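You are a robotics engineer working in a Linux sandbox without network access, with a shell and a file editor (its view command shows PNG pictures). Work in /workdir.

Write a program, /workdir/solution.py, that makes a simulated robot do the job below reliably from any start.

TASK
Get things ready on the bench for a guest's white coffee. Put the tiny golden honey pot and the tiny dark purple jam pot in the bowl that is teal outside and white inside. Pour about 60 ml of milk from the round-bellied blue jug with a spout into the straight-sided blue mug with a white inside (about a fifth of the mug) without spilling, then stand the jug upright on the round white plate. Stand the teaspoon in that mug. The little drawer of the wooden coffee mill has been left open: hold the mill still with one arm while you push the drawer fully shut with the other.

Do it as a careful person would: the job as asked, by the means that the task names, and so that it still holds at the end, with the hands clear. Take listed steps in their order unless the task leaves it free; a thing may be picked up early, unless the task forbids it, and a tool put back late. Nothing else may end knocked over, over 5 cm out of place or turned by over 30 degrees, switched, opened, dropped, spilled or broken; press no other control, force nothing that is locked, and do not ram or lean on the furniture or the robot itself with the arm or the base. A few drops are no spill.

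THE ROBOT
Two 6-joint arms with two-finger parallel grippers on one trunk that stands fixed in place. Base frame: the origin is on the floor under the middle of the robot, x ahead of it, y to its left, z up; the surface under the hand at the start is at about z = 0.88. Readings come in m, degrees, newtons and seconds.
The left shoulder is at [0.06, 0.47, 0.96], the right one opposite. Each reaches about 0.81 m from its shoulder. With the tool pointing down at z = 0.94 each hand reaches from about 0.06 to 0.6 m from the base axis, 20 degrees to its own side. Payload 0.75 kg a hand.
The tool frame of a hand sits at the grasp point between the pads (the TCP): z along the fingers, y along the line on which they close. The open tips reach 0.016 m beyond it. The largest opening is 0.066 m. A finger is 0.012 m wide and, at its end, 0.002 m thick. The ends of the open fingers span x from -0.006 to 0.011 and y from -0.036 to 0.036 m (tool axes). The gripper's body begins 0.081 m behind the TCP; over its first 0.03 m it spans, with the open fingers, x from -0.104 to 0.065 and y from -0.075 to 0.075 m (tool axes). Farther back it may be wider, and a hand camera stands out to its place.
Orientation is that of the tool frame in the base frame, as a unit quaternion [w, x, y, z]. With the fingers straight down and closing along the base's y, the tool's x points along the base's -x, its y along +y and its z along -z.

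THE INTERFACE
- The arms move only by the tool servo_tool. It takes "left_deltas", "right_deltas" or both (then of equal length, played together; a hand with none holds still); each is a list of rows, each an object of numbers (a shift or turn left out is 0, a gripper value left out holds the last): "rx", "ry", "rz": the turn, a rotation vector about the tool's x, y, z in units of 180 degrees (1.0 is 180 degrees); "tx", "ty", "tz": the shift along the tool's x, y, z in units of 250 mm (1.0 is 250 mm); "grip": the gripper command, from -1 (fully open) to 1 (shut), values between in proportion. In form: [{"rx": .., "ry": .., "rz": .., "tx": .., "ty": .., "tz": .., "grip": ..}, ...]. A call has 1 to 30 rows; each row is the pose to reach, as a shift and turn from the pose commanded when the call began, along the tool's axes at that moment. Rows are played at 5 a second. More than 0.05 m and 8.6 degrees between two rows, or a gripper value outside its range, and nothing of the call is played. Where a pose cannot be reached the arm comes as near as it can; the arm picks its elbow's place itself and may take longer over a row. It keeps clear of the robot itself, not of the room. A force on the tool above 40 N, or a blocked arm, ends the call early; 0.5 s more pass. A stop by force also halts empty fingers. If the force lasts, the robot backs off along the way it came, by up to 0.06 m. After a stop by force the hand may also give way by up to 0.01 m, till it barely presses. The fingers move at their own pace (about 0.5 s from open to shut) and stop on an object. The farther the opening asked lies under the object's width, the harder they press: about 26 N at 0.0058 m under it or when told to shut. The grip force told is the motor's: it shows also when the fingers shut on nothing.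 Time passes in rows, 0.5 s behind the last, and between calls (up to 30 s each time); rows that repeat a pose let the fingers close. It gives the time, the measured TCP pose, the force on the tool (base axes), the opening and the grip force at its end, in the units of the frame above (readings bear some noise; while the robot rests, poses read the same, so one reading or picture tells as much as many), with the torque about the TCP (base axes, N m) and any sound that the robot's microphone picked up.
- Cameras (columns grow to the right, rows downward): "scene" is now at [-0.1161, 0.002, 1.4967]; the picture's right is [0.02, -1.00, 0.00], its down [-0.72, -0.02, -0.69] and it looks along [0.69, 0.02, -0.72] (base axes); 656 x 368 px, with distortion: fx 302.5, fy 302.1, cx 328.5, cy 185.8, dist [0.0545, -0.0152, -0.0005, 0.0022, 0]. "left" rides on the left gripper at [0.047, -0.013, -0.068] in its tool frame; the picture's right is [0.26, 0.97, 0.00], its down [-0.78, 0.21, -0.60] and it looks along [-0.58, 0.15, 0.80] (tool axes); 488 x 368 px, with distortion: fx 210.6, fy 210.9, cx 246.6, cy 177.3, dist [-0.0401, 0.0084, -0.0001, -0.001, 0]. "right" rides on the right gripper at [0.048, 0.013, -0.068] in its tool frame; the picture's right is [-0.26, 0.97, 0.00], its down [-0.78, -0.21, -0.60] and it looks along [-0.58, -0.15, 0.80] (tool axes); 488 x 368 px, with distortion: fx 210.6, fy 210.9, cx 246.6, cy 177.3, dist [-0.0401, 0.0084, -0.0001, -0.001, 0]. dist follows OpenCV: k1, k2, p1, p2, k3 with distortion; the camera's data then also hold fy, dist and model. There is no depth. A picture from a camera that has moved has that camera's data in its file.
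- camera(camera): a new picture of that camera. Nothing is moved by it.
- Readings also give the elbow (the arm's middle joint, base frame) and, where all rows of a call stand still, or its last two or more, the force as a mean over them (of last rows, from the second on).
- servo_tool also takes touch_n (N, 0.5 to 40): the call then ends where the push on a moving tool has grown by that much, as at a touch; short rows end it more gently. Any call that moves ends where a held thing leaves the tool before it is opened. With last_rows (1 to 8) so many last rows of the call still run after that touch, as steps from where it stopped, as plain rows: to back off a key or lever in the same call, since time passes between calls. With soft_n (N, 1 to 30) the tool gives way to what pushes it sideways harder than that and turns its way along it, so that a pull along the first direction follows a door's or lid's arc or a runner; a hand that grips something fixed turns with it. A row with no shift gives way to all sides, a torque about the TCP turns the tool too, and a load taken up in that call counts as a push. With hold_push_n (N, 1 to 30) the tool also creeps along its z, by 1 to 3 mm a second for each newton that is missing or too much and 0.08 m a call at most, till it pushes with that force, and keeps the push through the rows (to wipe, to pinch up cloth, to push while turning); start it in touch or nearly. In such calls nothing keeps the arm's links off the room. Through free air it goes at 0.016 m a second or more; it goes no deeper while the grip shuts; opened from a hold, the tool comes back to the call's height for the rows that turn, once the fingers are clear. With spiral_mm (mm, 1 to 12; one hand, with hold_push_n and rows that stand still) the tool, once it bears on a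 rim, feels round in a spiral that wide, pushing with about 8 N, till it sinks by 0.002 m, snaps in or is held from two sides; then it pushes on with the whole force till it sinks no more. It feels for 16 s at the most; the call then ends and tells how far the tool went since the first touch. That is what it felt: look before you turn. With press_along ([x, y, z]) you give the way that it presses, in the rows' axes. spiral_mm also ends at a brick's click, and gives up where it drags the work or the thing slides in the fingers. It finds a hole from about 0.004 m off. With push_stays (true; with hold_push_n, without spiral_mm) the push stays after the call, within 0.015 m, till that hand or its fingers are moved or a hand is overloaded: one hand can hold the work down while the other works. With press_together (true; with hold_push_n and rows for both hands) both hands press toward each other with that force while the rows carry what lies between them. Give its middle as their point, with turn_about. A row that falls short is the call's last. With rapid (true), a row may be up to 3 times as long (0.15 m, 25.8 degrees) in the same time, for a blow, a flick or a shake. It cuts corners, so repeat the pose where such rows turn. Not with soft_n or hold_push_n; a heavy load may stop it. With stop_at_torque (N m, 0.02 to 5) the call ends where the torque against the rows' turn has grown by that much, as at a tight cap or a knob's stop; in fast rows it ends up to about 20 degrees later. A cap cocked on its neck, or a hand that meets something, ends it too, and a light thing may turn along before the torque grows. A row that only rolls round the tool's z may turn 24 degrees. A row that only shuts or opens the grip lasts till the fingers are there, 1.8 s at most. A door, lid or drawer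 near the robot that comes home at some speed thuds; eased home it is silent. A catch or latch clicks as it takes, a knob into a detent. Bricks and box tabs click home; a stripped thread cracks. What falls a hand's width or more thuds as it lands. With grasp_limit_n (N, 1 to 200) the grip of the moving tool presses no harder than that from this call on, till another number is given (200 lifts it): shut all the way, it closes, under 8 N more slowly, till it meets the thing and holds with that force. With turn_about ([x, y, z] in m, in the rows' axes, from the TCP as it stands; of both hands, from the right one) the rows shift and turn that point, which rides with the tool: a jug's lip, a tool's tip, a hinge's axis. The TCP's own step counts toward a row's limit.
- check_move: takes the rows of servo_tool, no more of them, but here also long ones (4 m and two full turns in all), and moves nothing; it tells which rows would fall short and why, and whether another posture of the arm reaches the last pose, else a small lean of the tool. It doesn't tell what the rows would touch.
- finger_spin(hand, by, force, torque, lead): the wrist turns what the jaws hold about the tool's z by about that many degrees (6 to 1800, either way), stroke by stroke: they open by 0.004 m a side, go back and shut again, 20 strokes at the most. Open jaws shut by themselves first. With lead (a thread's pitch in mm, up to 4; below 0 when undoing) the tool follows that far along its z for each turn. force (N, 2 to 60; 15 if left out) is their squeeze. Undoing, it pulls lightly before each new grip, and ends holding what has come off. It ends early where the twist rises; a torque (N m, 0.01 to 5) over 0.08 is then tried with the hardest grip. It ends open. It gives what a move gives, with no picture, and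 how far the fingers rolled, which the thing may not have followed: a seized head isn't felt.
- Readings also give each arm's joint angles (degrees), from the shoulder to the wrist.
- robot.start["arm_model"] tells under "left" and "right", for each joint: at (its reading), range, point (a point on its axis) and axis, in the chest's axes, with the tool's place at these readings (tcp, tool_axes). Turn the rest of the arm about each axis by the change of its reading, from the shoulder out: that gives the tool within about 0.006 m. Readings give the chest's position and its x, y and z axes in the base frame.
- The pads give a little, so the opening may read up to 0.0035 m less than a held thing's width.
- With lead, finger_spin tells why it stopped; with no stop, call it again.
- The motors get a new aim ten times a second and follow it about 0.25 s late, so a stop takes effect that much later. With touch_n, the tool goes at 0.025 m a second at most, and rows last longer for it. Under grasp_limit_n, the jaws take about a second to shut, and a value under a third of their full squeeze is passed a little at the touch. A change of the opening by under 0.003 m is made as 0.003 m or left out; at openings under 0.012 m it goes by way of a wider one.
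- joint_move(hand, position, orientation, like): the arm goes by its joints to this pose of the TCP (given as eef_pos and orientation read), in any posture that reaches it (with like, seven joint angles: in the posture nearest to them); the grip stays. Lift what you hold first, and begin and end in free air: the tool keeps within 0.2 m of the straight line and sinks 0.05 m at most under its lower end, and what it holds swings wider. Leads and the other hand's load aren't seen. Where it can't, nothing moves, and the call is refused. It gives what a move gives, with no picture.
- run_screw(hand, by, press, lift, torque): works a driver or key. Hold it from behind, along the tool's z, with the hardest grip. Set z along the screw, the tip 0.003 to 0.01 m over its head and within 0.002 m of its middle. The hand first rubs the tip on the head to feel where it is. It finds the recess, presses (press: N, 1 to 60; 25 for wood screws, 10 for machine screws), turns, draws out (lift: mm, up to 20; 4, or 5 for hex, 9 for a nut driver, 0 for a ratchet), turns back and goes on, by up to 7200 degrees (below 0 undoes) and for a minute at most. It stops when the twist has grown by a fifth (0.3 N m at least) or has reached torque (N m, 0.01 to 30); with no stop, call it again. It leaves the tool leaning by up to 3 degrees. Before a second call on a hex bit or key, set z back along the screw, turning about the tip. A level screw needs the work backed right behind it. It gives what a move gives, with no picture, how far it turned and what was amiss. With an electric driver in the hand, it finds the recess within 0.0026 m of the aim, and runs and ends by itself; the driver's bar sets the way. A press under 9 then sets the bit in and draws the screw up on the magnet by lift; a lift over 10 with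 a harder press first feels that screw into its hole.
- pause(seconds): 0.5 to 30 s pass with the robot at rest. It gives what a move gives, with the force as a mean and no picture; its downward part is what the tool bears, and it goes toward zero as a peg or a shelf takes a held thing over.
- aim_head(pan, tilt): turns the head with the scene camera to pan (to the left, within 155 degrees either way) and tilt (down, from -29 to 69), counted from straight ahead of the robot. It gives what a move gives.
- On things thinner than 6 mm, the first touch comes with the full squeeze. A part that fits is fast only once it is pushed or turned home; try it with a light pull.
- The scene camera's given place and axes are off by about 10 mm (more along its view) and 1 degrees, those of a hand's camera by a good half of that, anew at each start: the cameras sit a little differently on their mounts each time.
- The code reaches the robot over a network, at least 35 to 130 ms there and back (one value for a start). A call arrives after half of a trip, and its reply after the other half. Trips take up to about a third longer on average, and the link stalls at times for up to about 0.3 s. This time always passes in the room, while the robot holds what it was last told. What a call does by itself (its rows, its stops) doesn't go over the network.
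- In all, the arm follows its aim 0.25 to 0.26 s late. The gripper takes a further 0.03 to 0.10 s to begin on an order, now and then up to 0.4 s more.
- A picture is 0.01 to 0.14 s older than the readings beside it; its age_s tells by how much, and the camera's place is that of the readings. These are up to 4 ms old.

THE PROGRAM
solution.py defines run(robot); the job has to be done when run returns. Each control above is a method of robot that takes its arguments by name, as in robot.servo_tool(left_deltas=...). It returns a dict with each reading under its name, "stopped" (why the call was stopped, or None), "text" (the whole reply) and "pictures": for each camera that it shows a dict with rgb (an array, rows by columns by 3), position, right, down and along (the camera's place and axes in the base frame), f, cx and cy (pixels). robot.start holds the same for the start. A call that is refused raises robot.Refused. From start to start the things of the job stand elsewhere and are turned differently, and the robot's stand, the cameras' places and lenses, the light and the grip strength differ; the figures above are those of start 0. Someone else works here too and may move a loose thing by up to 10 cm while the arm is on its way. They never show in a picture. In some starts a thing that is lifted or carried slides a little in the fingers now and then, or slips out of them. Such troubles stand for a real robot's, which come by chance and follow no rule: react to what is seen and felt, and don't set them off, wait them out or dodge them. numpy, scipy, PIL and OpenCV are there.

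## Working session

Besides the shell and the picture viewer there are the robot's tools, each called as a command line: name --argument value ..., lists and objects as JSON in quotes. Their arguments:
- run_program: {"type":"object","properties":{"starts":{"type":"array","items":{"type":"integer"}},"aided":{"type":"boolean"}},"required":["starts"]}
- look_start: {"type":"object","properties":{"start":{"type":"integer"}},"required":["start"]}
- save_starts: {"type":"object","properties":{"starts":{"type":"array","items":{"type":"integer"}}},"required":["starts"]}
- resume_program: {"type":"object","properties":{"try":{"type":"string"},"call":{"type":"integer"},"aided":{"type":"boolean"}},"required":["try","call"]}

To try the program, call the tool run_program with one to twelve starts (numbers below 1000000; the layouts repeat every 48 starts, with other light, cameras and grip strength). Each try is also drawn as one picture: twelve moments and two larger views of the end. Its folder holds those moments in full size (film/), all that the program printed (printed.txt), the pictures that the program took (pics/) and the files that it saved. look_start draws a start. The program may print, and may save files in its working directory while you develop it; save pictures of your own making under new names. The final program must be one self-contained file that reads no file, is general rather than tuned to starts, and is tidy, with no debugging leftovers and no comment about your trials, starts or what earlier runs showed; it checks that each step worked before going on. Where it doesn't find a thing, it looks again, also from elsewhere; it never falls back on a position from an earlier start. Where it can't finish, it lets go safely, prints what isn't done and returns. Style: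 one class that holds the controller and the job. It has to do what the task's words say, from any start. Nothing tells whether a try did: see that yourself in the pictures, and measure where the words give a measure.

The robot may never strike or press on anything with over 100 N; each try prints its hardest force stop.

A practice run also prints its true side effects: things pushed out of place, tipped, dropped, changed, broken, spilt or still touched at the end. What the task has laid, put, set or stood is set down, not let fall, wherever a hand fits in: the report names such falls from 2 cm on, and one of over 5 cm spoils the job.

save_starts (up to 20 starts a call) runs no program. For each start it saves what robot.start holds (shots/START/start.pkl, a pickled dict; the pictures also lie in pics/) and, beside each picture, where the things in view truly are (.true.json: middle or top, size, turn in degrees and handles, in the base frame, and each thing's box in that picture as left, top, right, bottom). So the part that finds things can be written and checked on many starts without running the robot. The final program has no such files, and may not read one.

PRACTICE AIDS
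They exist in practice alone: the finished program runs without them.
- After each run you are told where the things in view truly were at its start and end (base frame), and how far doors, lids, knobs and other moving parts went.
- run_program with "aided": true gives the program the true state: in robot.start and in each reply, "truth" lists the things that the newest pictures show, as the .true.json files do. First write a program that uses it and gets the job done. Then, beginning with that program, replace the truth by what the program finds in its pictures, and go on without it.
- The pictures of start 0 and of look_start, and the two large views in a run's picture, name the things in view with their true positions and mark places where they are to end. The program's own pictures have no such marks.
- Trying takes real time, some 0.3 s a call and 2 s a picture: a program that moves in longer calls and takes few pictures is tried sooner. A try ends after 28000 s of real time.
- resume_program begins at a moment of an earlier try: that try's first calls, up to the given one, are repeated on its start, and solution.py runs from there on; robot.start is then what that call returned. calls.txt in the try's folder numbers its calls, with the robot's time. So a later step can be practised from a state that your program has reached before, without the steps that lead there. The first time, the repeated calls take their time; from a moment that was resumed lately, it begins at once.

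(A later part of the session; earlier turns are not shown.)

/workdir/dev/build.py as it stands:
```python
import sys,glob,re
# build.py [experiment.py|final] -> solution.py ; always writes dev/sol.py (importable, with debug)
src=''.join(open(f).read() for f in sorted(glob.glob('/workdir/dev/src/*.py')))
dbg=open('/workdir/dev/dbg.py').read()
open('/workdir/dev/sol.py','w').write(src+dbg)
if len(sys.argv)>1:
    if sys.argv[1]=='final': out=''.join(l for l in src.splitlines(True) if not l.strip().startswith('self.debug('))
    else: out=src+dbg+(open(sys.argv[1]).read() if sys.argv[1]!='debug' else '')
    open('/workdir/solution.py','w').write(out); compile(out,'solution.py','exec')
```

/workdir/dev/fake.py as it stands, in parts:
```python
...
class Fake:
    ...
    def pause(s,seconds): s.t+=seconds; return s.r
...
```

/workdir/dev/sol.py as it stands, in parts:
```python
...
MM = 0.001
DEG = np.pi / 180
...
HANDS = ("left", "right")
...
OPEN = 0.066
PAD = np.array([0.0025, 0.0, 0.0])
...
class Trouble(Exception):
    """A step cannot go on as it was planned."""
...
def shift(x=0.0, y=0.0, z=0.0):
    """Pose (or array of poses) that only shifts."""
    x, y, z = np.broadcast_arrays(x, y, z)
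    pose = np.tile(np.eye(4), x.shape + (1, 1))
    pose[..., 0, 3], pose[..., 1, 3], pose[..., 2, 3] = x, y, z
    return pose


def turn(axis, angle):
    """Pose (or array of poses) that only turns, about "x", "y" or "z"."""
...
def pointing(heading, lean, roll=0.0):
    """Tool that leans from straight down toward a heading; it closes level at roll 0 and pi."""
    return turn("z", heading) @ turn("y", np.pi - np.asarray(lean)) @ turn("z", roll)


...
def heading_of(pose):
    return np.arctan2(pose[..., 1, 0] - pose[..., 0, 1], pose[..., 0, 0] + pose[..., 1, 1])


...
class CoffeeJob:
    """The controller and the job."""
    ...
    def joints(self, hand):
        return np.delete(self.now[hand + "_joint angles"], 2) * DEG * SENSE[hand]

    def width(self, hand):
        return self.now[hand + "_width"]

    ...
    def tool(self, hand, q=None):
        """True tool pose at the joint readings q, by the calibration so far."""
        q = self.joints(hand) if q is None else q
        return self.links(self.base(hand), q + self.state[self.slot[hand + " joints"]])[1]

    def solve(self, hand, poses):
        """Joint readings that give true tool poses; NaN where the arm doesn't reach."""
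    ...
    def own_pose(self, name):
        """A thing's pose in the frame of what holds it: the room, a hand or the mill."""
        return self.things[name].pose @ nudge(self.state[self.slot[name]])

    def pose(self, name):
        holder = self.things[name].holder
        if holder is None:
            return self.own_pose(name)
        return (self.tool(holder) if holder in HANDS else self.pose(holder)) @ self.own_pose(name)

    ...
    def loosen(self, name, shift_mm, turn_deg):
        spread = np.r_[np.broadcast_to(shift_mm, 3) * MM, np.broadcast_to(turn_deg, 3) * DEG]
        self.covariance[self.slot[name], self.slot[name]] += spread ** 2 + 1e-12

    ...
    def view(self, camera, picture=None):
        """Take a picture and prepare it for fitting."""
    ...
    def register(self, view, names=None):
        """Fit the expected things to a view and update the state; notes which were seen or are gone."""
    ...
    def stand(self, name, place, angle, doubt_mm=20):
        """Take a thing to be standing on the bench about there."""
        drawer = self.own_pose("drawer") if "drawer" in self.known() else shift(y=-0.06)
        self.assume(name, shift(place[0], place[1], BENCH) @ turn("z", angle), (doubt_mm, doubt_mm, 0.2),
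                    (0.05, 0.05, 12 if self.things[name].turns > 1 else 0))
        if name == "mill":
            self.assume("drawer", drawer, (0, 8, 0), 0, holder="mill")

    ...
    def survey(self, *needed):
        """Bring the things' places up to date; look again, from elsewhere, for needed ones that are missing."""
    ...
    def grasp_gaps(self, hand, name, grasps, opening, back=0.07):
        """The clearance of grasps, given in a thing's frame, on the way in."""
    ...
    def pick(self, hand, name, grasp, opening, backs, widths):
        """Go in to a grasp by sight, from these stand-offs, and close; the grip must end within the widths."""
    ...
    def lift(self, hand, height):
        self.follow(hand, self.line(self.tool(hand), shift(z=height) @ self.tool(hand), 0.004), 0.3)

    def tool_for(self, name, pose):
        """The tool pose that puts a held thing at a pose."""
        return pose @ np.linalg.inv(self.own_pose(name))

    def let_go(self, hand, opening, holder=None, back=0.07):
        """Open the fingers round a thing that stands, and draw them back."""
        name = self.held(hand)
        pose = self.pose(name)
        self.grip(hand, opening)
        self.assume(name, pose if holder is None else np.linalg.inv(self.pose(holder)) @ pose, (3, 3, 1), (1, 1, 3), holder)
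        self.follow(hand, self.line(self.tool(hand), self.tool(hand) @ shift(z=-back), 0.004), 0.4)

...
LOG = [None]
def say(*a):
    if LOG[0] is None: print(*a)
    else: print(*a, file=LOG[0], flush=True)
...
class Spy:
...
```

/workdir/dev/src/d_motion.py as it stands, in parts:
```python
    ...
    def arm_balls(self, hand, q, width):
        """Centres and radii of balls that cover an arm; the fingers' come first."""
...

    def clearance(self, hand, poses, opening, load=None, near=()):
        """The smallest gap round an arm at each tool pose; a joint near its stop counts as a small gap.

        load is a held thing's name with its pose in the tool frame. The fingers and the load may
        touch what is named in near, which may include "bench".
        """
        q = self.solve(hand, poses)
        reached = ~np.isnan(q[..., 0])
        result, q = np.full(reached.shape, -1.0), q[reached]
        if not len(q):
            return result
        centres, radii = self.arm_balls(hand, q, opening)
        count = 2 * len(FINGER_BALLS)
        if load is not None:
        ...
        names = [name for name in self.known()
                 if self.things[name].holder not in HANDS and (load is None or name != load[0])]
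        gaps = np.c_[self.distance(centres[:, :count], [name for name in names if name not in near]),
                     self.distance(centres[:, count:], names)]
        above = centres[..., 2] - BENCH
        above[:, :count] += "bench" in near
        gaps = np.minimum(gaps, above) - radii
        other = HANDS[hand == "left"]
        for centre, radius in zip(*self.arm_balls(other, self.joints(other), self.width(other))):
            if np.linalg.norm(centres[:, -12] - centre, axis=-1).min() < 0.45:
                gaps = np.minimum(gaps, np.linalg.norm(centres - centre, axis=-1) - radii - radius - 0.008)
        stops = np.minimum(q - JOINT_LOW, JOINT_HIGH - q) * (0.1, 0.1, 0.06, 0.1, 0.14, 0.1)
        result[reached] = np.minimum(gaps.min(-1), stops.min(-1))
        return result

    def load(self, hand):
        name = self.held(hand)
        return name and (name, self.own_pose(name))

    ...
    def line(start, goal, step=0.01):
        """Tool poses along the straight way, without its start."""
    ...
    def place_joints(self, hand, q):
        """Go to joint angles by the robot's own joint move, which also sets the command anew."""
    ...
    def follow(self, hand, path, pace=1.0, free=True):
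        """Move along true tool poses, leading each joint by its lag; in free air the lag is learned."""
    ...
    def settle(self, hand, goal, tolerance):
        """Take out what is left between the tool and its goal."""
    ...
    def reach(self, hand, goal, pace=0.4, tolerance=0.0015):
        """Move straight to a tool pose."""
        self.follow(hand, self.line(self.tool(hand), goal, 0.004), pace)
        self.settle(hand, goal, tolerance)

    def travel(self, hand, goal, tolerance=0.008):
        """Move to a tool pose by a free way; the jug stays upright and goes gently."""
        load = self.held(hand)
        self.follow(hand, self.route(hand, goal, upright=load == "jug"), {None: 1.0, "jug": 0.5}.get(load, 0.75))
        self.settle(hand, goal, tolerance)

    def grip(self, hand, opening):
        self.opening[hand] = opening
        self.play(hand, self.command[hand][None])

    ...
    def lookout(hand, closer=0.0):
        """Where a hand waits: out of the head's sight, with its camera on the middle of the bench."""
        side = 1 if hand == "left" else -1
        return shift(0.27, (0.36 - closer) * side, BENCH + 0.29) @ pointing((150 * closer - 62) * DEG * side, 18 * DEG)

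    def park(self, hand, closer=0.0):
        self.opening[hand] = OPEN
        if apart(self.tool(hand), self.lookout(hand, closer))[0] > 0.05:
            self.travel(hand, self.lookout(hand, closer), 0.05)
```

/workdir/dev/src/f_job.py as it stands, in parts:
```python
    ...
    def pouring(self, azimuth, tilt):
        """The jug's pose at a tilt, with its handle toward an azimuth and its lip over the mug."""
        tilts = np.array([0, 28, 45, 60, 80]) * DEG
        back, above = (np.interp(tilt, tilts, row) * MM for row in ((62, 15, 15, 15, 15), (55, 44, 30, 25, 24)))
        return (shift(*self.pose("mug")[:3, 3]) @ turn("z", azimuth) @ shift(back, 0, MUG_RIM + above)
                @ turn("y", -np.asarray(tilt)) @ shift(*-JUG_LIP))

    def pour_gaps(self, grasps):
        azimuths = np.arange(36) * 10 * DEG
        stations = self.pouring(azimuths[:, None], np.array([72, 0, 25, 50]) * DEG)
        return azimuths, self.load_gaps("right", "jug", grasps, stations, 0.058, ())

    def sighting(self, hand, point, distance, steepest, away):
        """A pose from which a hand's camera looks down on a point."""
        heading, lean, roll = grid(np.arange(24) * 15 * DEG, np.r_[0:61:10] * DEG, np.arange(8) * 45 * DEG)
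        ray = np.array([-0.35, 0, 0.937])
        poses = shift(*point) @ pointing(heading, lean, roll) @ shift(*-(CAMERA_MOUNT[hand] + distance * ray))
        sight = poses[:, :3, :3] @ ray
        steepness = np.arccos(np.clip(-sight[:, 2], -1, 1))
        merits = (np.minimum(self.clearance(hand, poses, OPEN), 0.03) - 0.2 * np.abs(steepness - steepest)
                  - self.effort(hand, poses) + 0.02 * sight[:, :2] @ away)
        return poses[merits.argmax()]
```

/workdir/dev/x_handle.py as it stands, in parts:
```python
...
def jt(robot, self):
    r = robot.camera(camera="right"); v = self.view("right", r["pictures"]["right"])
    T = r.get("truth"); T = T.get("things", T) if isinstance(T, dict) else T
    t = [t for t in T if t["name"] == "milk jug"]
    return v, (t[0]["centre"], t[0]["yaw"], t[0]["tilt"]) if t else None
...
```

run_program --starts '[13,1,19,35]' --aided true

```text
start 13: the program ran to its end; ended at 87 s after 85 calls; force stops 0; side effects: milk jug tipped; spilled 118 ml or g; something was spilt; picture: runs/010_start13/film.png
truly, at the start (base frame, m): small honey pot middle [0.295, 0.121, 0.9], turned 99.0 degrees; bowl top [0.332, 0.336, 0.887], turned 47.0 degrees; small jam pot middle [0.397, 0.126, 0.9], turned -152.0 degrees; milk jug middle [0.261, -0.048, 0.93], turned -94.0 degrees; blue mug middle [0.385, -0.238, 0.924], turned -178.0 degrees; plate top [0.36, -0.41, 0.885], turned 0.0 degrees; coffee mill middle [0.516, -0.028, 0.978], turned -159.0 degrees; coffee mill drawer middle [0.491, 0.038, 0.921], slid to 0.06 (shut 0.0, open 0.075); teaspoon middle [0.27, -0.25, 0.887], turned -90.0 degrees; coffee mill crank middle [0.46, -0.05, 1.101], turned to 0.0 degrees (shut 0.0, open 360.0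); teal breakfast bowl middle [0.332, 0.336, 0.911], turned 47.0 degrees; egg middle [0.529, 0.452, 0.91], turned 161.0 degrees; egg middle [0.544, 0.494, 0.91], turned 95.0 degrees; egg middle [0.545, 0.535, 0.91], turned 57.0 degrees; lettuce leaf middle [0.527, -0.228, 0.894], turned -92.0 degrees; plate middle [0.36, -0.41, 0.891], turned 0.0 degrees
truly, at the end (base frame, m): small honey pot middle [0.295, 0.121, 0.9], turned 99.0 degrees; bowl top [0.332, 0.336, 0.887], turned 47.0 degrees; small jam pot middle [0.397, 0.126, 0.9], turned -152.0 degrees; milk jug middle [0.276, 0.01, 0.935], turned -20.0 degrees; blue mug middle [0.385, -0.238, 0.924], turned -178.0 degrees; plate top [0.36, -0.41, 0.885], turned 0.0 degrees; coffee mill middle [0.516, -0.028, 0.978], turned -159.0 degrees; coffee mill drawer middle [0.491, 0.038, 0.921], slid to 0.06 (shut 0.0, open 0.075); teaspoon middle [0.27, -0.25, 0.887], turned -90.0 degrees; mug top [0.404, -0.237, 0.886], turned -178.0 degrees; coffee mill crank middle [0.46, -0.05, 1.101], turned to 0.0 degrees (shut 0.0, open 360.0); teal breakfast bowl middle [0.332, 0.336, 0.911], turned 47.0 degrees; lettuce leaf middle [0.527, -0.228, 0.894], turned -92.0 degrees; plate middle [0.36, -0.41, 0.891], turned 0.0 degrees; lettuce leaf middle [0.528, -0.32, 0.894], turned -89.0 degrees; lettuce leaf middle [0.602, -0.228, 0.892], turned -82.0 degrees
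truly, parts that move: coffee mill drawer slides from 0 (shut) to 75 (open) mm: 60 at the start, 60 to 60 on the way, 60 at the end; coffee mill crank turns from 0 (shut) to 360 (open) degrees: 0 at the start, 0 to 0 on the way, 0 at the end

start 1: the program ran to its end; ended at 83 s after 82 calls; force stops 0; side effects: none; picture: runs/010_start1/film.png
truly, at the start (base frame, m): small honey pot middle [0.358, 0.284, 0.9], turned -17.0 degrees; bowl top [0.404, 0.412, 0.887], turned -100.0 degrees; small jam pot middle [0.409, 0.148, 0.9], turned 147.0 degrees; milk jug middle [0.317, 0.026, 0.93], turned -170.0 degrees; blue mug middle [0.434, -0.085, 0.924], turned 179.0 degrees; plate top [0.391, -0.314, 0.885], turned -86.0 degrees; coffee mill middle [0.581, 0.107, 0.978], turned -64.0 degrees; coffee mill drawer middle [0.518, 0.075, 0.921], slid to 0.06 (shut 0.0, open 0.075); teaspoon middle [0.338, -0.11, 0.887], turned -92.0 degrees; mug top [0.453, -0.085, 0.886], turned 179.0 degrees; plate middle [0.391, -0.314, 0.891], turned -86.0 degrees; coffee mill crank middle [0.608, 0.053, 1.101], turned to 0.0 degrees (shut 0.0, open 360.0); teal breakfast bowl middle [0.404, 0.412, 0.911], turned -100.0 degrees; lettuce leaf middle [0.579, -0.263, 0.893], turned -90.0 degrees; orange half middle [0.581, 0.288, 0.912], turned 8.0 degrees
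truly, at the end (base frame, m): small honey pot middle [0.358, 0.284, 0.9], turned -17.0 degrees; bowl top [0.404, 0.412, 0.887], turned -100.0 degrees; small jam pot middle [0.409, 0.148, 0.9], turned 147.0 degrees; milk jug middle [0.304, 0.032, 0.93], turned -170.0 degrees; blue mug middle [0.434, -0.085, 0.924], turned 179.0 degrees; plate top [0.391, -0.314, 0.885], turned -86.0 degrees; coffee mill middle [0.581, 0.107, 0.978], turned -64.0 degrees; coffee mill drawer middle [0.518, 0.075, 0.921], slid to 0.06 (shut 0.0, open 0.075); teaspoon middle [0.338, -0.11, 0.887], turned -92.0 degrees; mug top [0.453, -0.085, 0.886], turned 179.0 degrees; teal breakfast bowl middle [0.404, 0.412, 0.911], turned -100.0 degrees; lettuce leaf middle [0.577, -0.078, 0.894], turned -92.0 degrees; plate middle [0.391, -0.314, 0.891], turned -86.0 degrees; coffee mill crank middle [0.608, 0.053, 1.101], turned to 0.0 degrees (shut 0.0, open 360.0); lettuce leaf middle [0.578, -0.17, 0.894], turned -89.0 degrees; orange half middle [0.579, 0.371, 0.912], turned -67.0 degrees
truly, parts that move: coffee mill drawer slides from 0 (shut) to 75 (open) mm: 60 at the start, 60 to 60 on the way, 60 at the end; coffee mill crank turns from 0 (shut) to 360 (open) degrees: 0 at the start, 0 to 0 on the way, 0 at the end

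start 19: the program ran to its end; ended at 92 s after 84 calls; force stops 0; side effects: none; picture: runs/010_start19/film.png
truly, at the start (base frame, m): small honey pot middle [0.296, 0.29, 0.9], turned -49.0 degrees; bowl top [0.335, 0.453, 0.887], turned 148.0 degrees; small jam pot middle [0.337, 0.099, 0.9], turned -54.0 degrees; milk jug middle [0.333, -0.006, 0.93], turned -175.0 degrees; blue mug middle [0.361, -0.13, 0.924], turned 180.0 degrees; plate top [0.328, -0.388, 0.885], turned 80.0 degrees; coffee mill middle [0.516, 0.048, 0.978], turned -114.0 degrees; coffee mill drawer middle [0.452, 0.077, 0.921], slid to 0.06 (shut 0.0, open 0.075); teaspoon middle [0.27, -0.15, 0.887], turned -90.0 degrees; mug top [0.38, -0.13, 0.886], turned 180.0 degrees; coffee mill crank middle [0.491, -0.007, 1.101], turned to 0.0 degrees (shut 0.0, open 360.0); lettuce leaf middle [0.527, -0.128, 0.894], turned -92.0 degrees; orange half middle [0.531, 0.238, 0.912], turned 8.0 degrees; lettuce leaf middle [0.528, -0.22, 0.894], turned -89.0 degrees; plate middle [0.328, -0.388, 0.891], turned 80.0 degrees; orange half middle [0.529, 0.321, 0.912], turned -67.0 degrees
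truly, at the end (base frame, m): small honey pot middle [0.296, 0.29, 0.9], turned -49.0 degrees; bowl top [0.335, 0.453, 0.887], turned 148.0 degrees; small jam pot middle [0.337, 0.099, 0.9], turned -54.0 degrees; milk jug middle [0.325, 0.001, 0.93], turned -173.0 degrees; blue mug middle [0.361, -0.13, 0.924], turned 180.0 degrees; plate top [0.328, -0.388, 0.885], turned 80.0 degrees; coffee mill middle [0.516, 0.048, 0.978], turned -114.0 degrees; coffee mill drawer middle [0.452, 0.077, 0.921], slid to 0.06 (shut 0.0, open 0.075); teaspoon middle [0.27, -0.15, 0.887], turned -90.0 degrees; coffee mill crank middle [0.491, -0.007, 1.101], turned to 0.0 degrees (shut 0.0, open 360.0); teal breakfast bowl middle [0.335, 0.453, 0.911], turned 148.0 degrees; lettuce leaf middle [0.527, -0.128, 0.894], turned -92.0 degrees; lettuce leaf middle [0.528, -0.22, 0.894], turned -89.0 degrees; orange half middle [0.529, 0.321, 0.912], turned -67.0 degrees; orange half middle [0.53, 0.403, 0.912], turned 58.0 degrees; lettuce leaf middle [0.602, -0.128, 0.892], turned -82.0 degrees
truly, parts that move: coffee mill drawer slides from 0 (shut) to 75 (open) mm: 60 at the start, 60 to 60 on the way, 60 at the end; coffee mill crank turns from 0 (shut) to 360 (open) degrees: 0 at the start, 0 to 0 on the way, 0 at the end

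start 35: the program ran to its end; ended at 89 s after 87 calls; force stops 0; side effects: none; picture: runs/010_start35/film.png
truly, at the start (base frame, m): small honey pot middle [0.288, 0.202, 0.9], turned -91.0 degrees; bowl top [0.408, 0.495, 0.887], turned 79.0 degrees; small jam pot middle [0.398, 0.285, 0.9], turned -171.0 degrees; milk jug middle [0.316, 0.061, 0.93], turned -96.0 degrees; blue mug middle [0.436, -0.124, 0.924], turned 62.0 degrees; plate top [0.394, -0.38, 0.885], turned -85.0 degrees; coffee mill middle [0.548, 0.113, 0.978], turned -117.0 degrees; coffee mill drawer middle [0.485, 0.145, 0.921], slid to 0.06 (shut 0.0, open 0.075); teaspoon middle [0.32, -0.1, 0.887], turned -90.0 degrees; mug top [0.427, -0.14, 0.886], turned 62.0 degrees; coffee mill crank middle [0.521, 0.059, 1.101], turned to 0.0 degrees (shut 0.0, open 360.0); plate middle [0.394, -0.38, 0.891], turned -85.0 degrees; lettuce leaf middle [0.579, -0.263, 0.893], turned -90.0 degrees; orange half middle [0.581, 0.288, 0.912], turned 8.0 degrees
truly, at the end (base frame, m): small honey pot middle [0.288, 0.202, 0.9], turned -91.0 degrees; bowl top [0.408, 0.495, 0.887], turned 79.0 degrees; small jam pot middle [0.398, 0.285, 0.9], turned -171.0 degrees; milk jug middle [0.318, 0.056, 0.93], turned -91.0 degrees; blue mug middle [0.436, -0.124, 0.924], turned 62.0 degrees; plate top [0.394, -0.38, 0.885], turned -85.0 degrees; coffee mill middle [0.548, 0.113, 0.978], turned -117.0 degrees; coffee mill drawer middle [0.485, 0.145, 0.921], slid to 0.06 (shut 0.0, open 0.075); teaspoon middle [0.32, -0.1, 0.887], turned -90.0 degrees; mug top [0.427, -0.14, 0.886], turned 62.0 degrees; coffee mill crank middle [0.521, 0.059, 1.101], turned to 0.0 degrees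 (shut 0.0, open 360.0); lettuce leaf middle [0.577, -0.078, 0.894], turned -92.0 degrees; teal breakfast bowl middle [0.408, 0.495, 0.911], turned 79.0 degrees; lettuce leaf middle [0.578, -0.17, 0.894], turned -89.0 degrees; tray of washed lettuce middle [0.615, -0.17, 0.892], turned -90.0 degrees; orange half middle [0.581, 0.288, 0.912], turned 8.0 degrees
truly, parts that move: coffee mill drawer slides from 0 (shut) to 75 (open) mm: 60 at the start, 60 to 60 on the way, 60 at the end; coffee mill crank turns from 0 (shut) to 360 (open) degrees: 0 at the start, 0 to 0 on the way, 0 at the end
```

```bash
cd /workdir; for s in 13 1 19 35; do echo == $s; grep "^TEST\|^RES\|TROUBLE" runs/010_start$s/log.txt | cut -c1-150; done
```

```text
== 13
TEST (35, 60, 43) [0.0268052  0.01077976]
RES gripped (35, 60, 43) 0.0129 23.2 ([0.26, -0.048, 0.93], -95.0, 0)
RES lifted 0.0129 ([0.258, -0.042, 0.945], -94.0, 29)
RES waited 0.0125 ([0.258, -0.041, 0.946], -94.0, 32)
RES released ([0.261, -0.048, 0.93], -93.0, 0)
TEST (0, 58, 48) [ 0.01402812 -0.00200009]
RES gripped (0, 58, 48) 0.0125 23.1 ([0.26, -0.048, 0.93], -94.0, 0)
RES lifted 0.0125 ([0.259, -0.045, 0.944], -93.0, 25)
RES waited 0.0125 ([0.259, -0.045, 0.945], -93.0, 27)
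RES released ([0.26, -0.049, 0.93], -93.0, 0)
TEST (15, 66, 58) [0.03267609 0.01849009]
RES gripped (15, 66, 58) 0.0122 22.6 ([0.26, -0.049, 0.93], -95.0, 0)
RES lifted 0.0125 ([0.258, -0.052, 0.943], -93.0, 23)
RES waited 0.0122 ([0.258, -0.052, 0.944], -93.0, 25)
RES released ([0.259, -0.049, 0.93], -93.0, 0)
TEST (50, 52, 37) [ 0.01494006 -0.00133061]
RES gripped (50, 52, 37) 0.0155 23.4 ([0.259, -0.049, 0.93], -93.0, 0)
RES lifted 0.0152 ([0.258, -0.041, 0.946], -93.0, 36)
RES waited 0.0149 ([0.259, -0.04, 0.946], -93.0, 39)
RES released ([0.276, 0.01, 0.935], -20.0, 88)
== 1
TEST (0, 58, 48) [ 0.01402813 -0.00199997]
RES gripped (0, 58, 48) 0.0125 33.3 ([0.317, 0.026, 0.93], -170.0, 0)
RES lifted 0.0125 ([0.318, 0.025, 0.942], -170.0, 20)
RES waited 0.0125 ([0.318, 0.025, 0.944], -170.0, 24)
RES released ([0.312, 0.027, 0.93], -170.0, 0)
TEST (15, 66, 58) [0.03267605 0.01849017]
RES gripped (15, 66, 58) 0.0122 32.8 ([0.312, 0.027, 0.93], -169.0, 0)
RES lifted 0.0122 ([0.309, 0.027, 0.942], -169.0, 21)
RES waited 0.0122 ([0.309, 0.027, 0.943], -169.0, 23)
RES released ([0.309, 0.028, 0.93], -168.0, 0)
TEST (50, 52, 37) [0.0257954  0.00054163]
RES gripped (50, 52, 37) 0.016 32.8 ([0.309, 0.028, 0.93], -168.0, 0)
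RES lifted 0.0157 ([0.317, 0.028, 0.945], -168.0, 30)
RES waited 0.0157 ([0.318, 0.029, 0.946], -168.0, 34)
RES released ([0.307, 0.029, 0.93], -168.0, 0)
TEST (35, 60, 43) [0.02680521 0.01077979]
RES gripped (35, 60, 43) 0.0131 32.4 ([0.307, 0.03, 0.93], -169.0, 0)
RES lifted 0.0131 ([0.312, 0.03, 0.943], -170.0, 23)
RES waited 0.0131 ([0.312, 0.031, 0.944], -170.0, 26)
RES released ([0.304, 0.032, 0.93], -170.0, 0)
== 19
TEST (50, 52, 37) [0.02571031 0.00054165]
RES gripped (50, 52, 37) 0.0161 22.4 ([0.333, -0.005, 0.93], -175.0, 0)
RES lifted 0.0159 ([0.341, -0.007, 0.946], -175.0, 31)
RES waited 0.0156 ([0.343, -0.007, 0.946], -175.0, 35)
RES released ([0.333, -0.003, 0.93], -176.0, 0)
TEST (35, 60, 43) [0.02680521 0.01077972]
RES gripped (35, 60, 43) 0.0124 22.0 ([0.333, -0.004, 0.93], -174.0, 0)
RES lifted 0.0124 ([0.336, -0.005, 0.944], -174.0, 24)
RES waited 0.0124 ([0.336, -0.005, 0.944], -174.0, 27)
RES released ([0.33, -0.001, 0.93], -174.0, 0)
TEST (0, 58, 48) [ 0.01402805 -0.00200005]
RES gripped (0, 58, 48) 0.0124 21.9 ([0.33, -0.002, 0.93], -172.0, 0)
RES lifted 0.0124 ([0.333, -0.004, 0.944], -173.0, 26)
RES waited 0.0124 ([0.334, -0.003, 0.945], -174.0, 29)
RES released ([0.327, -0.001, 0.93], -173.0, 0)
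TEST (15, 66, 58) [0.03267608 0.01849012]
RES gripped (15, 66, 58) 0.0122 22.0 ([0.327, -0.001, 0.93], -173.0, 0)
RES lifted 0.0124 ([0.326, -0.002, 0.942], -173.0, 21)
RES waited 0.0122 ([0.326, -0.001, 0.943], -173.0, 23)
RES released ([0.325, 0.001, 0.93], -173.0, 0)
== 35
TEST (15, 66, 58) [0.03267609 0.01849015]
RES gripped (15, 66, 58) 0.0124 19.6 ([0.316, 0.061, 0.93], -96.0, 0)
RES lifted 0.0124 ([0.315, 0.058, 0.942], -96.0, 20)
RES waited 0.0124 ([0.315, 0.058, 0.943], -96.0, 23)
RES released ([0.315, 0.061, 0.93], -96.0, 0)
TEST (50, 52, 37) [ 0.01186482 -0.00160455]
RES gripped (50, 52, 37) 0.0161 20.4 ([0.316, 0.061, 0.93], -95.0, 0)
RES lifted 0.0159 ([0.316, 0.071, 0.946], -95.0, 33)
RES waited 0.0157 ([0.316, 0.073, 0.946], -95.0, 38)
RES released ([0.315, 0.06, 0.93], -94.0, 0)
TEST (35, 60, 43) [0.02680521 0.01077975]
RES gripped (35, 60, 43) 0.0125 20.1 ([0.316, 0.061, 0.93], -92.0, 0)
RES lifted 0.0125 ([0.316, 0.065, 0.944], -92.0, 25)
RES waited 0.0124 ([0.317, 0.065, 0.945], -92.0, 28)
RES released ([0.317, 0.062, 0.93], -93.0, 0)
TEST (0, 58, 48) [ 0.01232472 -0.002     ]
RES gripped (0, 58, 48) 0.0125 19.9 ([0.317, 0.062, 0.93], -92.0, 0)
RES lifted 0.0126 ([0.316, 0.066, 0.945], -93.0, 28)
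RES waited 0.0125 ([0.316, 0.066, 0.945], -93.0, 29)
RES released ([0.318, 0.056, 0.93], -91.0, 0)
```

```bash
cd /workdir/dev
python3 - <<'E'
import re
s=open('src/d_motion.py').read()
s=s.replace('def clearance(self, hand, poses, opening, load=None, near=()):','def clearance(self, hand, poses, opening, load=None, near=(), later=()):')
s=s.replace('''        touch what is named in near, which may include "bench".
''','''        touch what is named in near, which may include "bench". later holds tool poses that the
        other arm is going to take.
''')
s=s.replace('''        for centre, radius in zip(*self.arm_balls(other, self.joints(other), self.width(other))):
            if np.linalg.norm(centres[:, -12] - centre, axis=-1).min() < 0.45:
                gaps = np.minimum(gaps, np.linalg.norm(centres - centre, axis=-1) - radii - radius - 0.008)
''','''        for posture in [self.joints(other)] + [self.solve(other, pose) for pose in later]:
            for centre, radius in zip(*self.arm_balls(other, posture, self.width(other))):
                if np.linalg.norm(centres[:, -12] - centre, axis=-1).min() < 0.45:
                    gaps = np.minimum(gaps, np.linalg.norm(centres - centre, axis=-1) - radii - radius - 0.015)
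''')
open('src/d_motion.py','w').write(s)
s=open('src/f_job.py').read()
s=s.replace('def sighting(self, hand, point, distance, steepest, away):','def sighting(self, hand, point, distance, steepest, away, later=()):')
s=s.replace('np.minimum(self.clearance(hand, poses, OPEN), 0.03) - 0.2 *','5 * np.minimum(self.clearance(hand, poses, OPEN, later=later), 0.03) - 0.2 *')
s=s.replace('stations, 0.058, ())','stations, 0.013, ())')
open('src/f_job.py','w').write(s)
E
cat > x_handle2.py <<'E'

def hgrasp(lean, x, z, roll): return shift(x * MM, 0, z * MM) @ pointing(np.pi, lean * DEG, roll) @ shift(-PAD[0], 0, -0.016)
def jt(robot, self, cam="right"):
    r = robot.camera(camera=cam); v = self.view(cam, r["pictures"][cam])
    T = r.get("truth"); T = T.get("things", T) if isinstance(T, dict) else T
    t = [t for t in T if t["name"] == "milk jug"]
    return v, (t[0]["centre"], t[0]["yaw"], t[0]["tilt"]) if t else None
def run(robot):
    LOG[0] = open("log.txt", "w")
    robot = Spy(robot); self = CoffeeJob(robot)
    for h in HANDS: self.view(h, robot.start["pictures"][h])
    for h in HANDS: self.place_joints(h, self.solve(h, self.lookout(h)))
    self.survey("jug", "mug", "plate")
    tests = [(8, 39.5, 54), (22, 39.5, 52), (38, 39.5, 46), (0, 43, 73), (52, 38, 52)]
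    k = int(abs(robot.start["left_eef_pos"][0]) * 1e4) % 4
    tests = tests[k:] + tests[:k]; good = []
    def take(spec):
        gs = np.array([hgrasp(*spec, r) for r in (0, np.pi)])
        gaps = self.grasp_gaps("right", "jug", gs, 0.03, 0.05)
        say("TEST", spec, gaps)
        if gaps.max() < 0.001: raise Trouble("no room")
        self.pick("right", "jug", gs[gaps.argmax()], 0.03, (0.06, 0.02, 0.0), (0.003, 0.02))
        say("RES gripped", spec, self.width("right"), self.now["right_gripper_force"], jt(robot, self)[1])
    for spec in tests:
        try: take(spec)
        except Trouble as t:
            say("TROUBLE", t); self.doubted.clear(); continue
        was = self.pose("jug"); tool = self.tool("right")
        try:
            self.lift("right", 0.02); t = jt(robot, self)[1]; say("RES lifted", self.width("right"), t)
            if t[2] < 12:
                self.lift("right", 0.02); self.now = robot.pause(seconds=3); v, t = jt(robot, self); say("RES waited", self.width("right"), t)
                good.append((t[2] + 0.1 * abs(spec[0] - 30), spec))
        except Trouble as t: say("TROUBLE", t)
        self.follow("right", self.line(self.tool("right"), tool, 0.004), 0.25, False)
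        self.grip("right", 0.03); self.stand("jug", was[:2, 3], heading_of(was), 8)
        self.follow("right", self.line(self.tool("right"), self.tool("right") @ shift(z=-0.06), 0.004), 0.4)
        v, t = jt(robot, self); self.register(v); say("RES released", t)
    if not good or min(good)[0] > 14: return
    self.travel("left", self.sighting("left", self.pose("jug")[:3, 3] + (0, 0, 0.08), 0.2, 10 * DEG, np.zeros(2)))
    rec = []
    def keep(tag, cams):
        vs = []
        for c in cams:
            v, t = jt(robot, self, c); self.register(v); vs.append((c, v.lens, v.pose)); say("RES", tag, c, round(np.arccos(self.pose("jug")[2, 2]) / DEG, 1), self.width("right"), t)
        rec.append((tag, vs, self.pose("mug"), self.pose("jug"))); pickle.dump(rec, open("rec.pkl", "wb"))
    keep("jugtop", ["left"]); self.park("left")
    take(min(good)[1]); self.lift("right", 0.04); self.loosen("jug", 3, (1, 6, 1)); keep("lifted", ["right"])
    az, pg = self.pour_gaps(np.linalg.inv(self.own_pose("jug"))[None]); a = az[pg[0].argmax()]
    say("azimuth", a / DEG, pg.round(3))
    self.travel("right", self.tool_for("jug", self.pouring(a, 0.0)))
    later = self.tool_for("jug", self.pouring(a, np.array([25, 50, 72]) * DEG))
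    self.travel("left", self.sighting("left", self.pose("mug")[:3, 3] + (0, 0, 0.06), 0.24, 25 * DEG, np.zeros(2), later))
    self.loosen("mug", (3, 3, 0), 0); keep("empty", ["left", "scene"])
    last = 0
    for t in (28, 45, 50, 55, 60, 65, 70, 0):
        path = self.tool_for("jug", self.pouring(a, np.linspace(last, t, int(abs(t - last)) + 1)[1:] * DEG))
        self.follow("right", path, 0.35); self.settle("right", path[-1], 0.002); last = t
        keep(f"t{t}a", ["left"]); self.now = robot.pause(seconds=2)
        self.loosen("jug", 1.5, (1, 3, 1)); keep(f"t{t}", ["right", "left"])
    self.park("left")
    goal = self.pose("plate") @ shift(z=0.005) @ turn("z", heading_of(self.pose("jug")) - heading_of(self.pose("plate")))
    gs = np.array([self.tool_for("jug", goal @ turn("z", b * 30 * DEG)) for b in range(12)])
    g = gs[self.clearance("right", gs, 0.03, self.load("right"), ("plate", "bench")).argmax()]
    self.travel("right", shift(z=0.04) @ g); self.reach("right", g, 0.25); self.let_go("right", 0.03, "plate")
    for steep, d in ((0, 0.15), (20, 0.15), (30, 0.2)):
        self.travel("right", self.sighting("right", self.pose("mug")[:3, 3] + (0, 0, 0.06), d, steep * DEG, np.zeros(2))); keep(f"mug{steep}", ["right"])
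    self.travel("right", self.sighting("right", self.pose("jug")[:3, 3] + (0, 0, 0.08), 0.16, 10 * DEG, np.zeros(2))); keep("jugend", ["right"])
E
sed -i 's/    t = \[t for t in T if t\["name"\] == "milk jug"\]/    t = [t for t in T if t["name"] == "milk jug"]/' x_handle2.py; python3 build.py x_handle2.py
```

```text
(no output)
```

run_program --starts '[13,1,19,35]' --aided true

```text
start 13: the program crashed; ended at 102 s after 90 calls; force stops 0; side effects: milk jug is still touched; picture: runs/011_start13/film.png
truly, at the start (base frame, m): small honey pot middle [0.295, 0.121, 0.9], turned 99.0 degrees; bowl top [0.332, 0.336, 0.887], turned 47.0 degrees; small jam pot middle [0.397, 0.126, 0.9], turned -152.0 degrees; milk jug middle [0.261, -0.048, 0.93], turned -94.0 degrees; blue mug middle [0.385, -0.238, 0.924], turned -178.0 degrees; plate top [0.36, -0.41, 0.885], turned 0.0 degrees; coffee mill middle [0.516, -0.028, 0.978], turned -159.0 degrees; coffee mill drawer middle [0.491, 0.038, 0.921], slid to 0.06 (shut 0.0, open 0.075); teaspoon middle [0.27, -0.25, 0.887], turned -90.0 degrees; coffee mill crank middle [0.46, -0.05, 1.101], turned to 0.0 degrees (shut 0.0, open 360.0); teal breakfast bowl middle [0.332, 0.336, 0.911], turned 47.0 degrees; egg middle [0.529, 0.452, 0.91], turned 161.0 degrees; egg middle [0.544, 0.494, 0.91], turned 95.0 degrees; egg middle [0.545, 0.535, 0.91], turned 57.0 degrees; lettuce leaf middle [0.527, -0.228, 0.894], turned -92.0 degrees; plate middle [0.36, -0.41, 0.891], turned 0.0 degrees
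truly, at the end (base frame, m): small honey pot middle [0.295, 0.121, 0.9], turned 99.0 degrees; bowl top [0.332, 0.336, 0.887], turned 47.0 degrees; small jam pot middle [0.397, 0.126, 0.9], turned -152.0 degrees; milk jug middle [0.244, -0.084, 0.93], turned -125.0 degrees; blue mug middle [0.385, -0.238, 0.924], turned -178.0 degrees; plate top [0.36, -0.41, 0.885], turned 0.0 degrees; coffee mill middle [0.516, -0.028, 0.978], turned -159.0 degrees; coffee mill drawer middle [0.491, 0.038, 0.921], slid to 0.06 (shut 0.0, open 0.075); teaspoon middle [0.27, -0.25, 0.887], turned -90.0 degrees; coffee mill crank middle [0.46, -0.05, 1.101], turned to 0.0 degrees (shut 0.0, open 360.0); teal breakfast bowl middle [0.332, 0.336, 0.911], turned 47.0 degrees; lettuce leaf middle [0.527, -0.228, 0.894], turned -92.0 degrees; plate middle [0.36, -0.41, 0.891], turned 0.0 degrees; lettuce leaf middle [0.528, -0.32, 0.894], turned -89.0 degrees; lettuce leaf middle [0.602, -0.228, 0.892], turned -82.0 degrees; orange half middle [0.53, 0.303, 0.912], turned 58.0 degrees
truly, parts that move: coffee mill drawer slides from 0 (shut) to 75 (open) mm: 60 at the start, 60 to 60 on the way, 60 at the end; coffee mill crank turns from 0 (shut) to 360 (open) degrees: 0 at the start, 0 to 0 on the way, 0 at the end
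Traceback (most recent call last):
  File "solution.py", line 1231, in run
    take(min(good)[1]); self.lift("right", 0.04); self.loosen("jug", 3, (1, 6, 1)); keep("lifted", ["right"])
    ~~~~^^^^^^^^^^^^^^
  File "solution.py", line 1205, in take
    self.pick("right", "jug", gs[gaps.argmax()], 0.03, (0.06, 0.02, 0.0), (0.003, 0.02))
    ~~~~~~~~~^^^^^^^^^^^^^^^^^^^^^^^^^^^^^^^^^^^^^^^^^^^^^^^^^^^^^^^^^^^^^^^^^^^^^^^^^^^
  File "solution.py", line 1076, in pick
    self.travel(hand, self.pose(name) @ grasp @ shift(z=-backs[0]))
    ~~~~~~~~~~~^^^^^^^^^^^^^^^^^^^^^^^^^^^^^^^^^^^^^^^^^^^^^^^^^^^^
  File "solution.py", line 995, in travel
    self.follow(hand, self.route(hand, goal, upright=load == "jug"), {None: 1.0, "jug": 0.5}.get(load, 0.75))
                      ~~~~~~~~~~^^^^^^^^^^^^^^^^^^^^^^^^^^^^^^^^^^^
  File "solution.py", line 919, in route
    raise Trouble(f"the {hand} arm has no free way")
<run_path>.Trouble: the right arm has no free way

start 1: the program crashed; ended at 111 s after 108 calls; force stops 0; side effects: milk jug is still touched; picture: runs/011_start1/film.png
truly, at the start (base frame, m): small honey pot middle [0.358, 0.284, 0.9], turned -17.0 degrees; bowl top [0.404, 0.412, 0.887], turned -100.0 degrees; small jam pot middle [0.409, 0.148, 0.9], turned 147.0 degrees; milk jug middle [0.317, 0.026, 0.93], turned -170.0 degrees; blue mug middle [0.434, -0.085, 0.924], turned 179.0 degrees; plate top [0.391, -0.314, 0.885], turned -86.0 degrees; coffee mill middle [0.581, 0.107, 0.978], turned -64.0 degrees; coffee mill drawer middle [0.518, 0.075, 0.921], slid to 0.06 (shut 0.0, open 0.075); teaspoon middle [0.338, -0.11, 0.887], turned -92.0 degrees; mug top [0.453, -0.085, 0.886], turned 179.0 degrees; plate middle [0.391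, -0.314, 0.891], turned -86.0 degrees; coffee mill crank middle [0.608, 0.053, 1.101], turned to 0.0 degrees (shut 0.0, open 360.0); teal breakfast bowl middle [0.404, 0.412, 0.911], turned -100.0 degrees; lettuce leaf middle [0.579, -0.263, 0.893], turned -90.0 degrees; orange half middle [0.581, 0.288, 0.912], turned 8.0 degrees
truly, at the end (base frame, m): small honey pot middle [0.358, 0.284, 0.9], turned -17.0 degrees; bowl top [0.404, 0.412, 0.887], turned -100.0 degrees; small jam pot middle [0.409, 0.148, 0.9], turned 147.0 degrees; milk jug middle [0.316, 0.02, 0.962], turned -167.0 degrees; blue mug middle [0.434, -0.085, 0.924], turned 179.0 degrees; coffee mill middle [0.581, 0.107, 0.978], turned -64.0 degrees; coffee mill drawer middle [0.518, 0.075, 0.921], slid to 0.06 (shut 0.0, open 0.075); teaspoon middle [0.338, -0.11, 0.887], turned -92.0 degrees; teal breakfast bowl middle [0.404, 0.412, 0.911], turned -100.0 degrees; lettuce leaf middle [0.577, -0.078, 0.894], turned -92.0 degrees; coffee mill crank middle [0.608, 0.053, 1.101], turned to 0.0 degrees (shut 0.0, open 360.0); plate middle [0.391, -0.314, 0.891], turned -86.0 degrees; lettuce leaf middle [0.578, -0.17, 0.894], turned -89.0 degrees; lettuce leaf middle [0.652, -0.078, 0.892], turned -82.0 degrees; tray of washed lettuce middle [0.615, -0.17, 0.892], turned -90.0 degrees; orange half middle [0.579, 0.371, 0.912], turned -67.0 degrees
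truly, parts that move: coffee mill drawer slides from 0 (shut) to 75 (open) mm: 60 at the start, 60 to 60 on the way, 60 at the end; coffee mill crank turns from 0 (shut) to 360 (open) degrees: 0 at the start, 0 to 0 on the way, 0 at the end
Traceback (most recent call last):
  File "solution.py", line 1234, in run
    self.travel("right", self.tool_for("jug", self.pouring(a, 0.0)))
    ~~~~~~~~~~~^^^^^^^^^^^^^^^^^^^^^^^^^^^^^^^^^^^^^^^^^^^^^^^^^^^^^
  File "solution.py", line 995, in travel
    self.follow(hand, self.route(hand, goal, upright=load == "jug"), {None: 1.0, "jug": 0.5}.get(load, 0.75))
                      ~~~~~~~~~~^^^^^^^^^^^^^^^^^^^^^^^^^^^^^^^^^^^
  File "solution.py", line 919, in route
    raise Trouble(f"the {hand} arm has no free way")
<run_path>.Trouble: the right arm has no free way

start 19: the program ran to its end; ended at 233 s after 187 calls; force stops 0; side effects: none; picture: runs/011_start19/film.png
truly, at the start (base frame, m): small honey pot middle [0.296, 0.29, 0.9], turned -49.0 degrees; bowl top [0.335, 0.453, 0.887], turned 148.0 degrees; small jam pot middle [0.337, 0.099, 0.9], turned -54.0 degrees; milk jug middle [0.333, -0.006, 0.93], turned -175.0 degrees; blue mug middle [0.361, -0.13, 0.924], turned 180.0 degrees; plate top [0.328, -0.388, 0.885], turned 80.0 degrees; coffee mill middle [0.516, 0.048, 0.978], turned -114.0 degrees; coffee mill drawer middle [0.452, 0.077, 0.921], slid to 0.06 (shut 0.0, open 0.075); teaspoon middle [0.27, -0.15, 0.887], turned -90.0 degrees; mug top [0.38, -0.13, 0.886], turned 180.0 degrees; coffee mill crank middle [0.491, -0.007, 1.101], turned to 0.0 degrees (shut 0.0, open 360.0); lettuce leaf middle [0.527, -0.128, 0.894], turned -92.0 degrees; orange half middle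 [0.531, 0.238, 0.912], turned 8.0 degrees; lettuce leaf middle [0.528, -0.22, 0.894], turned -89.0 degrees; plate middle [0.328, -0.388, 0.891], turned 80.0 degrees; orange half middle [0.529, 0.321, 0.912], turned -67.0 degrees
truly, at the end (base frame, m): small honey pot middle [0.296, 0.29, 0.9], turned -49.0 degrees; bowl top [0.335, 0.453, 0.887], turned 148.0 degrees; small jam pot middle [0.337, 0.099, 0.9], turned -54.0 degrees; milk jug middle [0.341, -0.4, 0.935], turned -40.0 degrees; blue mug middle [0.361, -0.13, 0.924], turned 180.0 degrees; plate top [0.328, -0.388, 0.885], turned 80.0 degrees; coffee mill middle [0.516, 0.048, 0.978], turned -114.0 degrees; coffee mill drawer middle [0.452, 0.077, 0.921], slid to 0.06 (shut 0.0, open 0.075); teaspoon middle [0.27, -0.15, 0.887], turned -90.0 degrees; plate middle [0.328, -0.388, 0.891], turned 80.0 degrees; lettuce leaf middle [0.529, -0.313, 0.893], turned -90.0 degrees; teal breakfast bowl middle [0.335, 0.453, 0.911], turned 148.0 degrees; lettuce leaf middle [0.528, -0.22, 0.894], turned -89.0 degrees; lettuce leaf middle [0.602, -0.311, 0.893], turned -82.0 degrees; tray of washed lettuce middle [0.565, -0.22, 0.892], turned -90.0 degrees; lettuce leaf middle [0.602, -0.22, 0.892], turned -85.0 degrees
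truly, parts that move: coffee mill drawer slides from 0 (shut) to 75 (open) mm: 60 at the start, 60 to 60 on the way, 60 at the end; coffee mill crank turns from 0 (shut) to 360 (open) degrees: 0 at the start, 0 to 0 on the way, 0 at the end

start 35: the program ran to its end; ended at 195 s after 183 calls; force stops 0; side effects: none; picture: runs/011_start35/film.png
truly, at the start (base frame, m): small honey pot middle [0.288, 0.202, 0.9], turned -91.0 degrees; bowl top [0.408, 0.495, 0.887], turned 79.0 degrees; small jam pot middle [0.398, 0.285, 0.9], turned -171.0 degrees; milk jug middle [0.316, 0.061, 0.93], turned -96.0 degrees; blue mug middle [0.436, -0.124, 0.924], turned 62.0 degrees; plate top [0.394, -0.38, 0.885], turned -85.0 degrees; coffee mill middle [0.548, 0.113, 0.978], turned -117.0 degrees; coffee mill drawer middle [0.485, 0.145, 0.921], slid to 0.06 (shut 0.0, open 0.075); teaspoon middle [0.32, -0.1, 0.887], turned -90.0 degrees; mug top [0.427, -0.14, 0.886], turned 62.0 degrees; coffee mill crank middle [0.521, 0.059, 1.101], turned to 0.0 degrees (shut 0.0, open 360.0); plate middle [0.394, -0.38, 0.891], turned -85.0 degrees; lettuce leaf middle [0.579, -0.263, 0.893], turned -90.0 degrees; orange half middle [0.581, 0.288, 0.912], turned 8.0 degrees
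truly, at the end (base frame, m): small honey pot middle [0.288, 0.202, 0.9], turned -91.0 degrees; bowl top [0.408, 0.495, 0.887], turned 79.0 degrees; small jam pot middle [0.398, 0.285, 0.9], turned -171.0 degrees; milk jug middle [0.412, -0.389, 0.935], turned -30.0 degrees; blue mug middle [0.436, -0.124, 0.924], turned 62.0 degrees; plate top [0.394, -0.38, 0.885], turned -85.0 degrees; coffee mill middle [0.548, 0.113, 0.978], turned -117.0 degrees; coffee mill drawer middle [0.485, 0.145, 0.921], slid to 0.06 (shut 0.0, open 0.075); teaspoon middle [0.32, -0.1, 0.887], turned -90.0 degrees; plate middle [0.394, -0.38, 0.891], turned -85.0 degrees; lettuce leaf middle [0.579, -0.263, 0.893], turned -90.0 degrees; lettuce leaf middle [0.652, -0.261, 0.893], turned -82.0 degrees; lettuce leaf middle [0.578, -0.17, 0.894], turned -89.0 degrees; teal breakfast bowl middle [0.408, 0.495, 0.911], turned 79.0 degrees; tray of washed lettuce middle [0.615, -0.17, 0.892], turned -90.0 degrees; lettuce leaf middle [0.652, -0.17, 0.892], turned -85.0 degrees
truly, parts that move: coffee mill drawer slides from 0 (shut) to 75 (open) mm: 60 at the start, 60 to 60 on the way, 60 at the end; coffee mill crank turns from 0 (shut) to 360 (open) degrees: 0 at the start, 0 to 0 on the way, 0 at the end
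```

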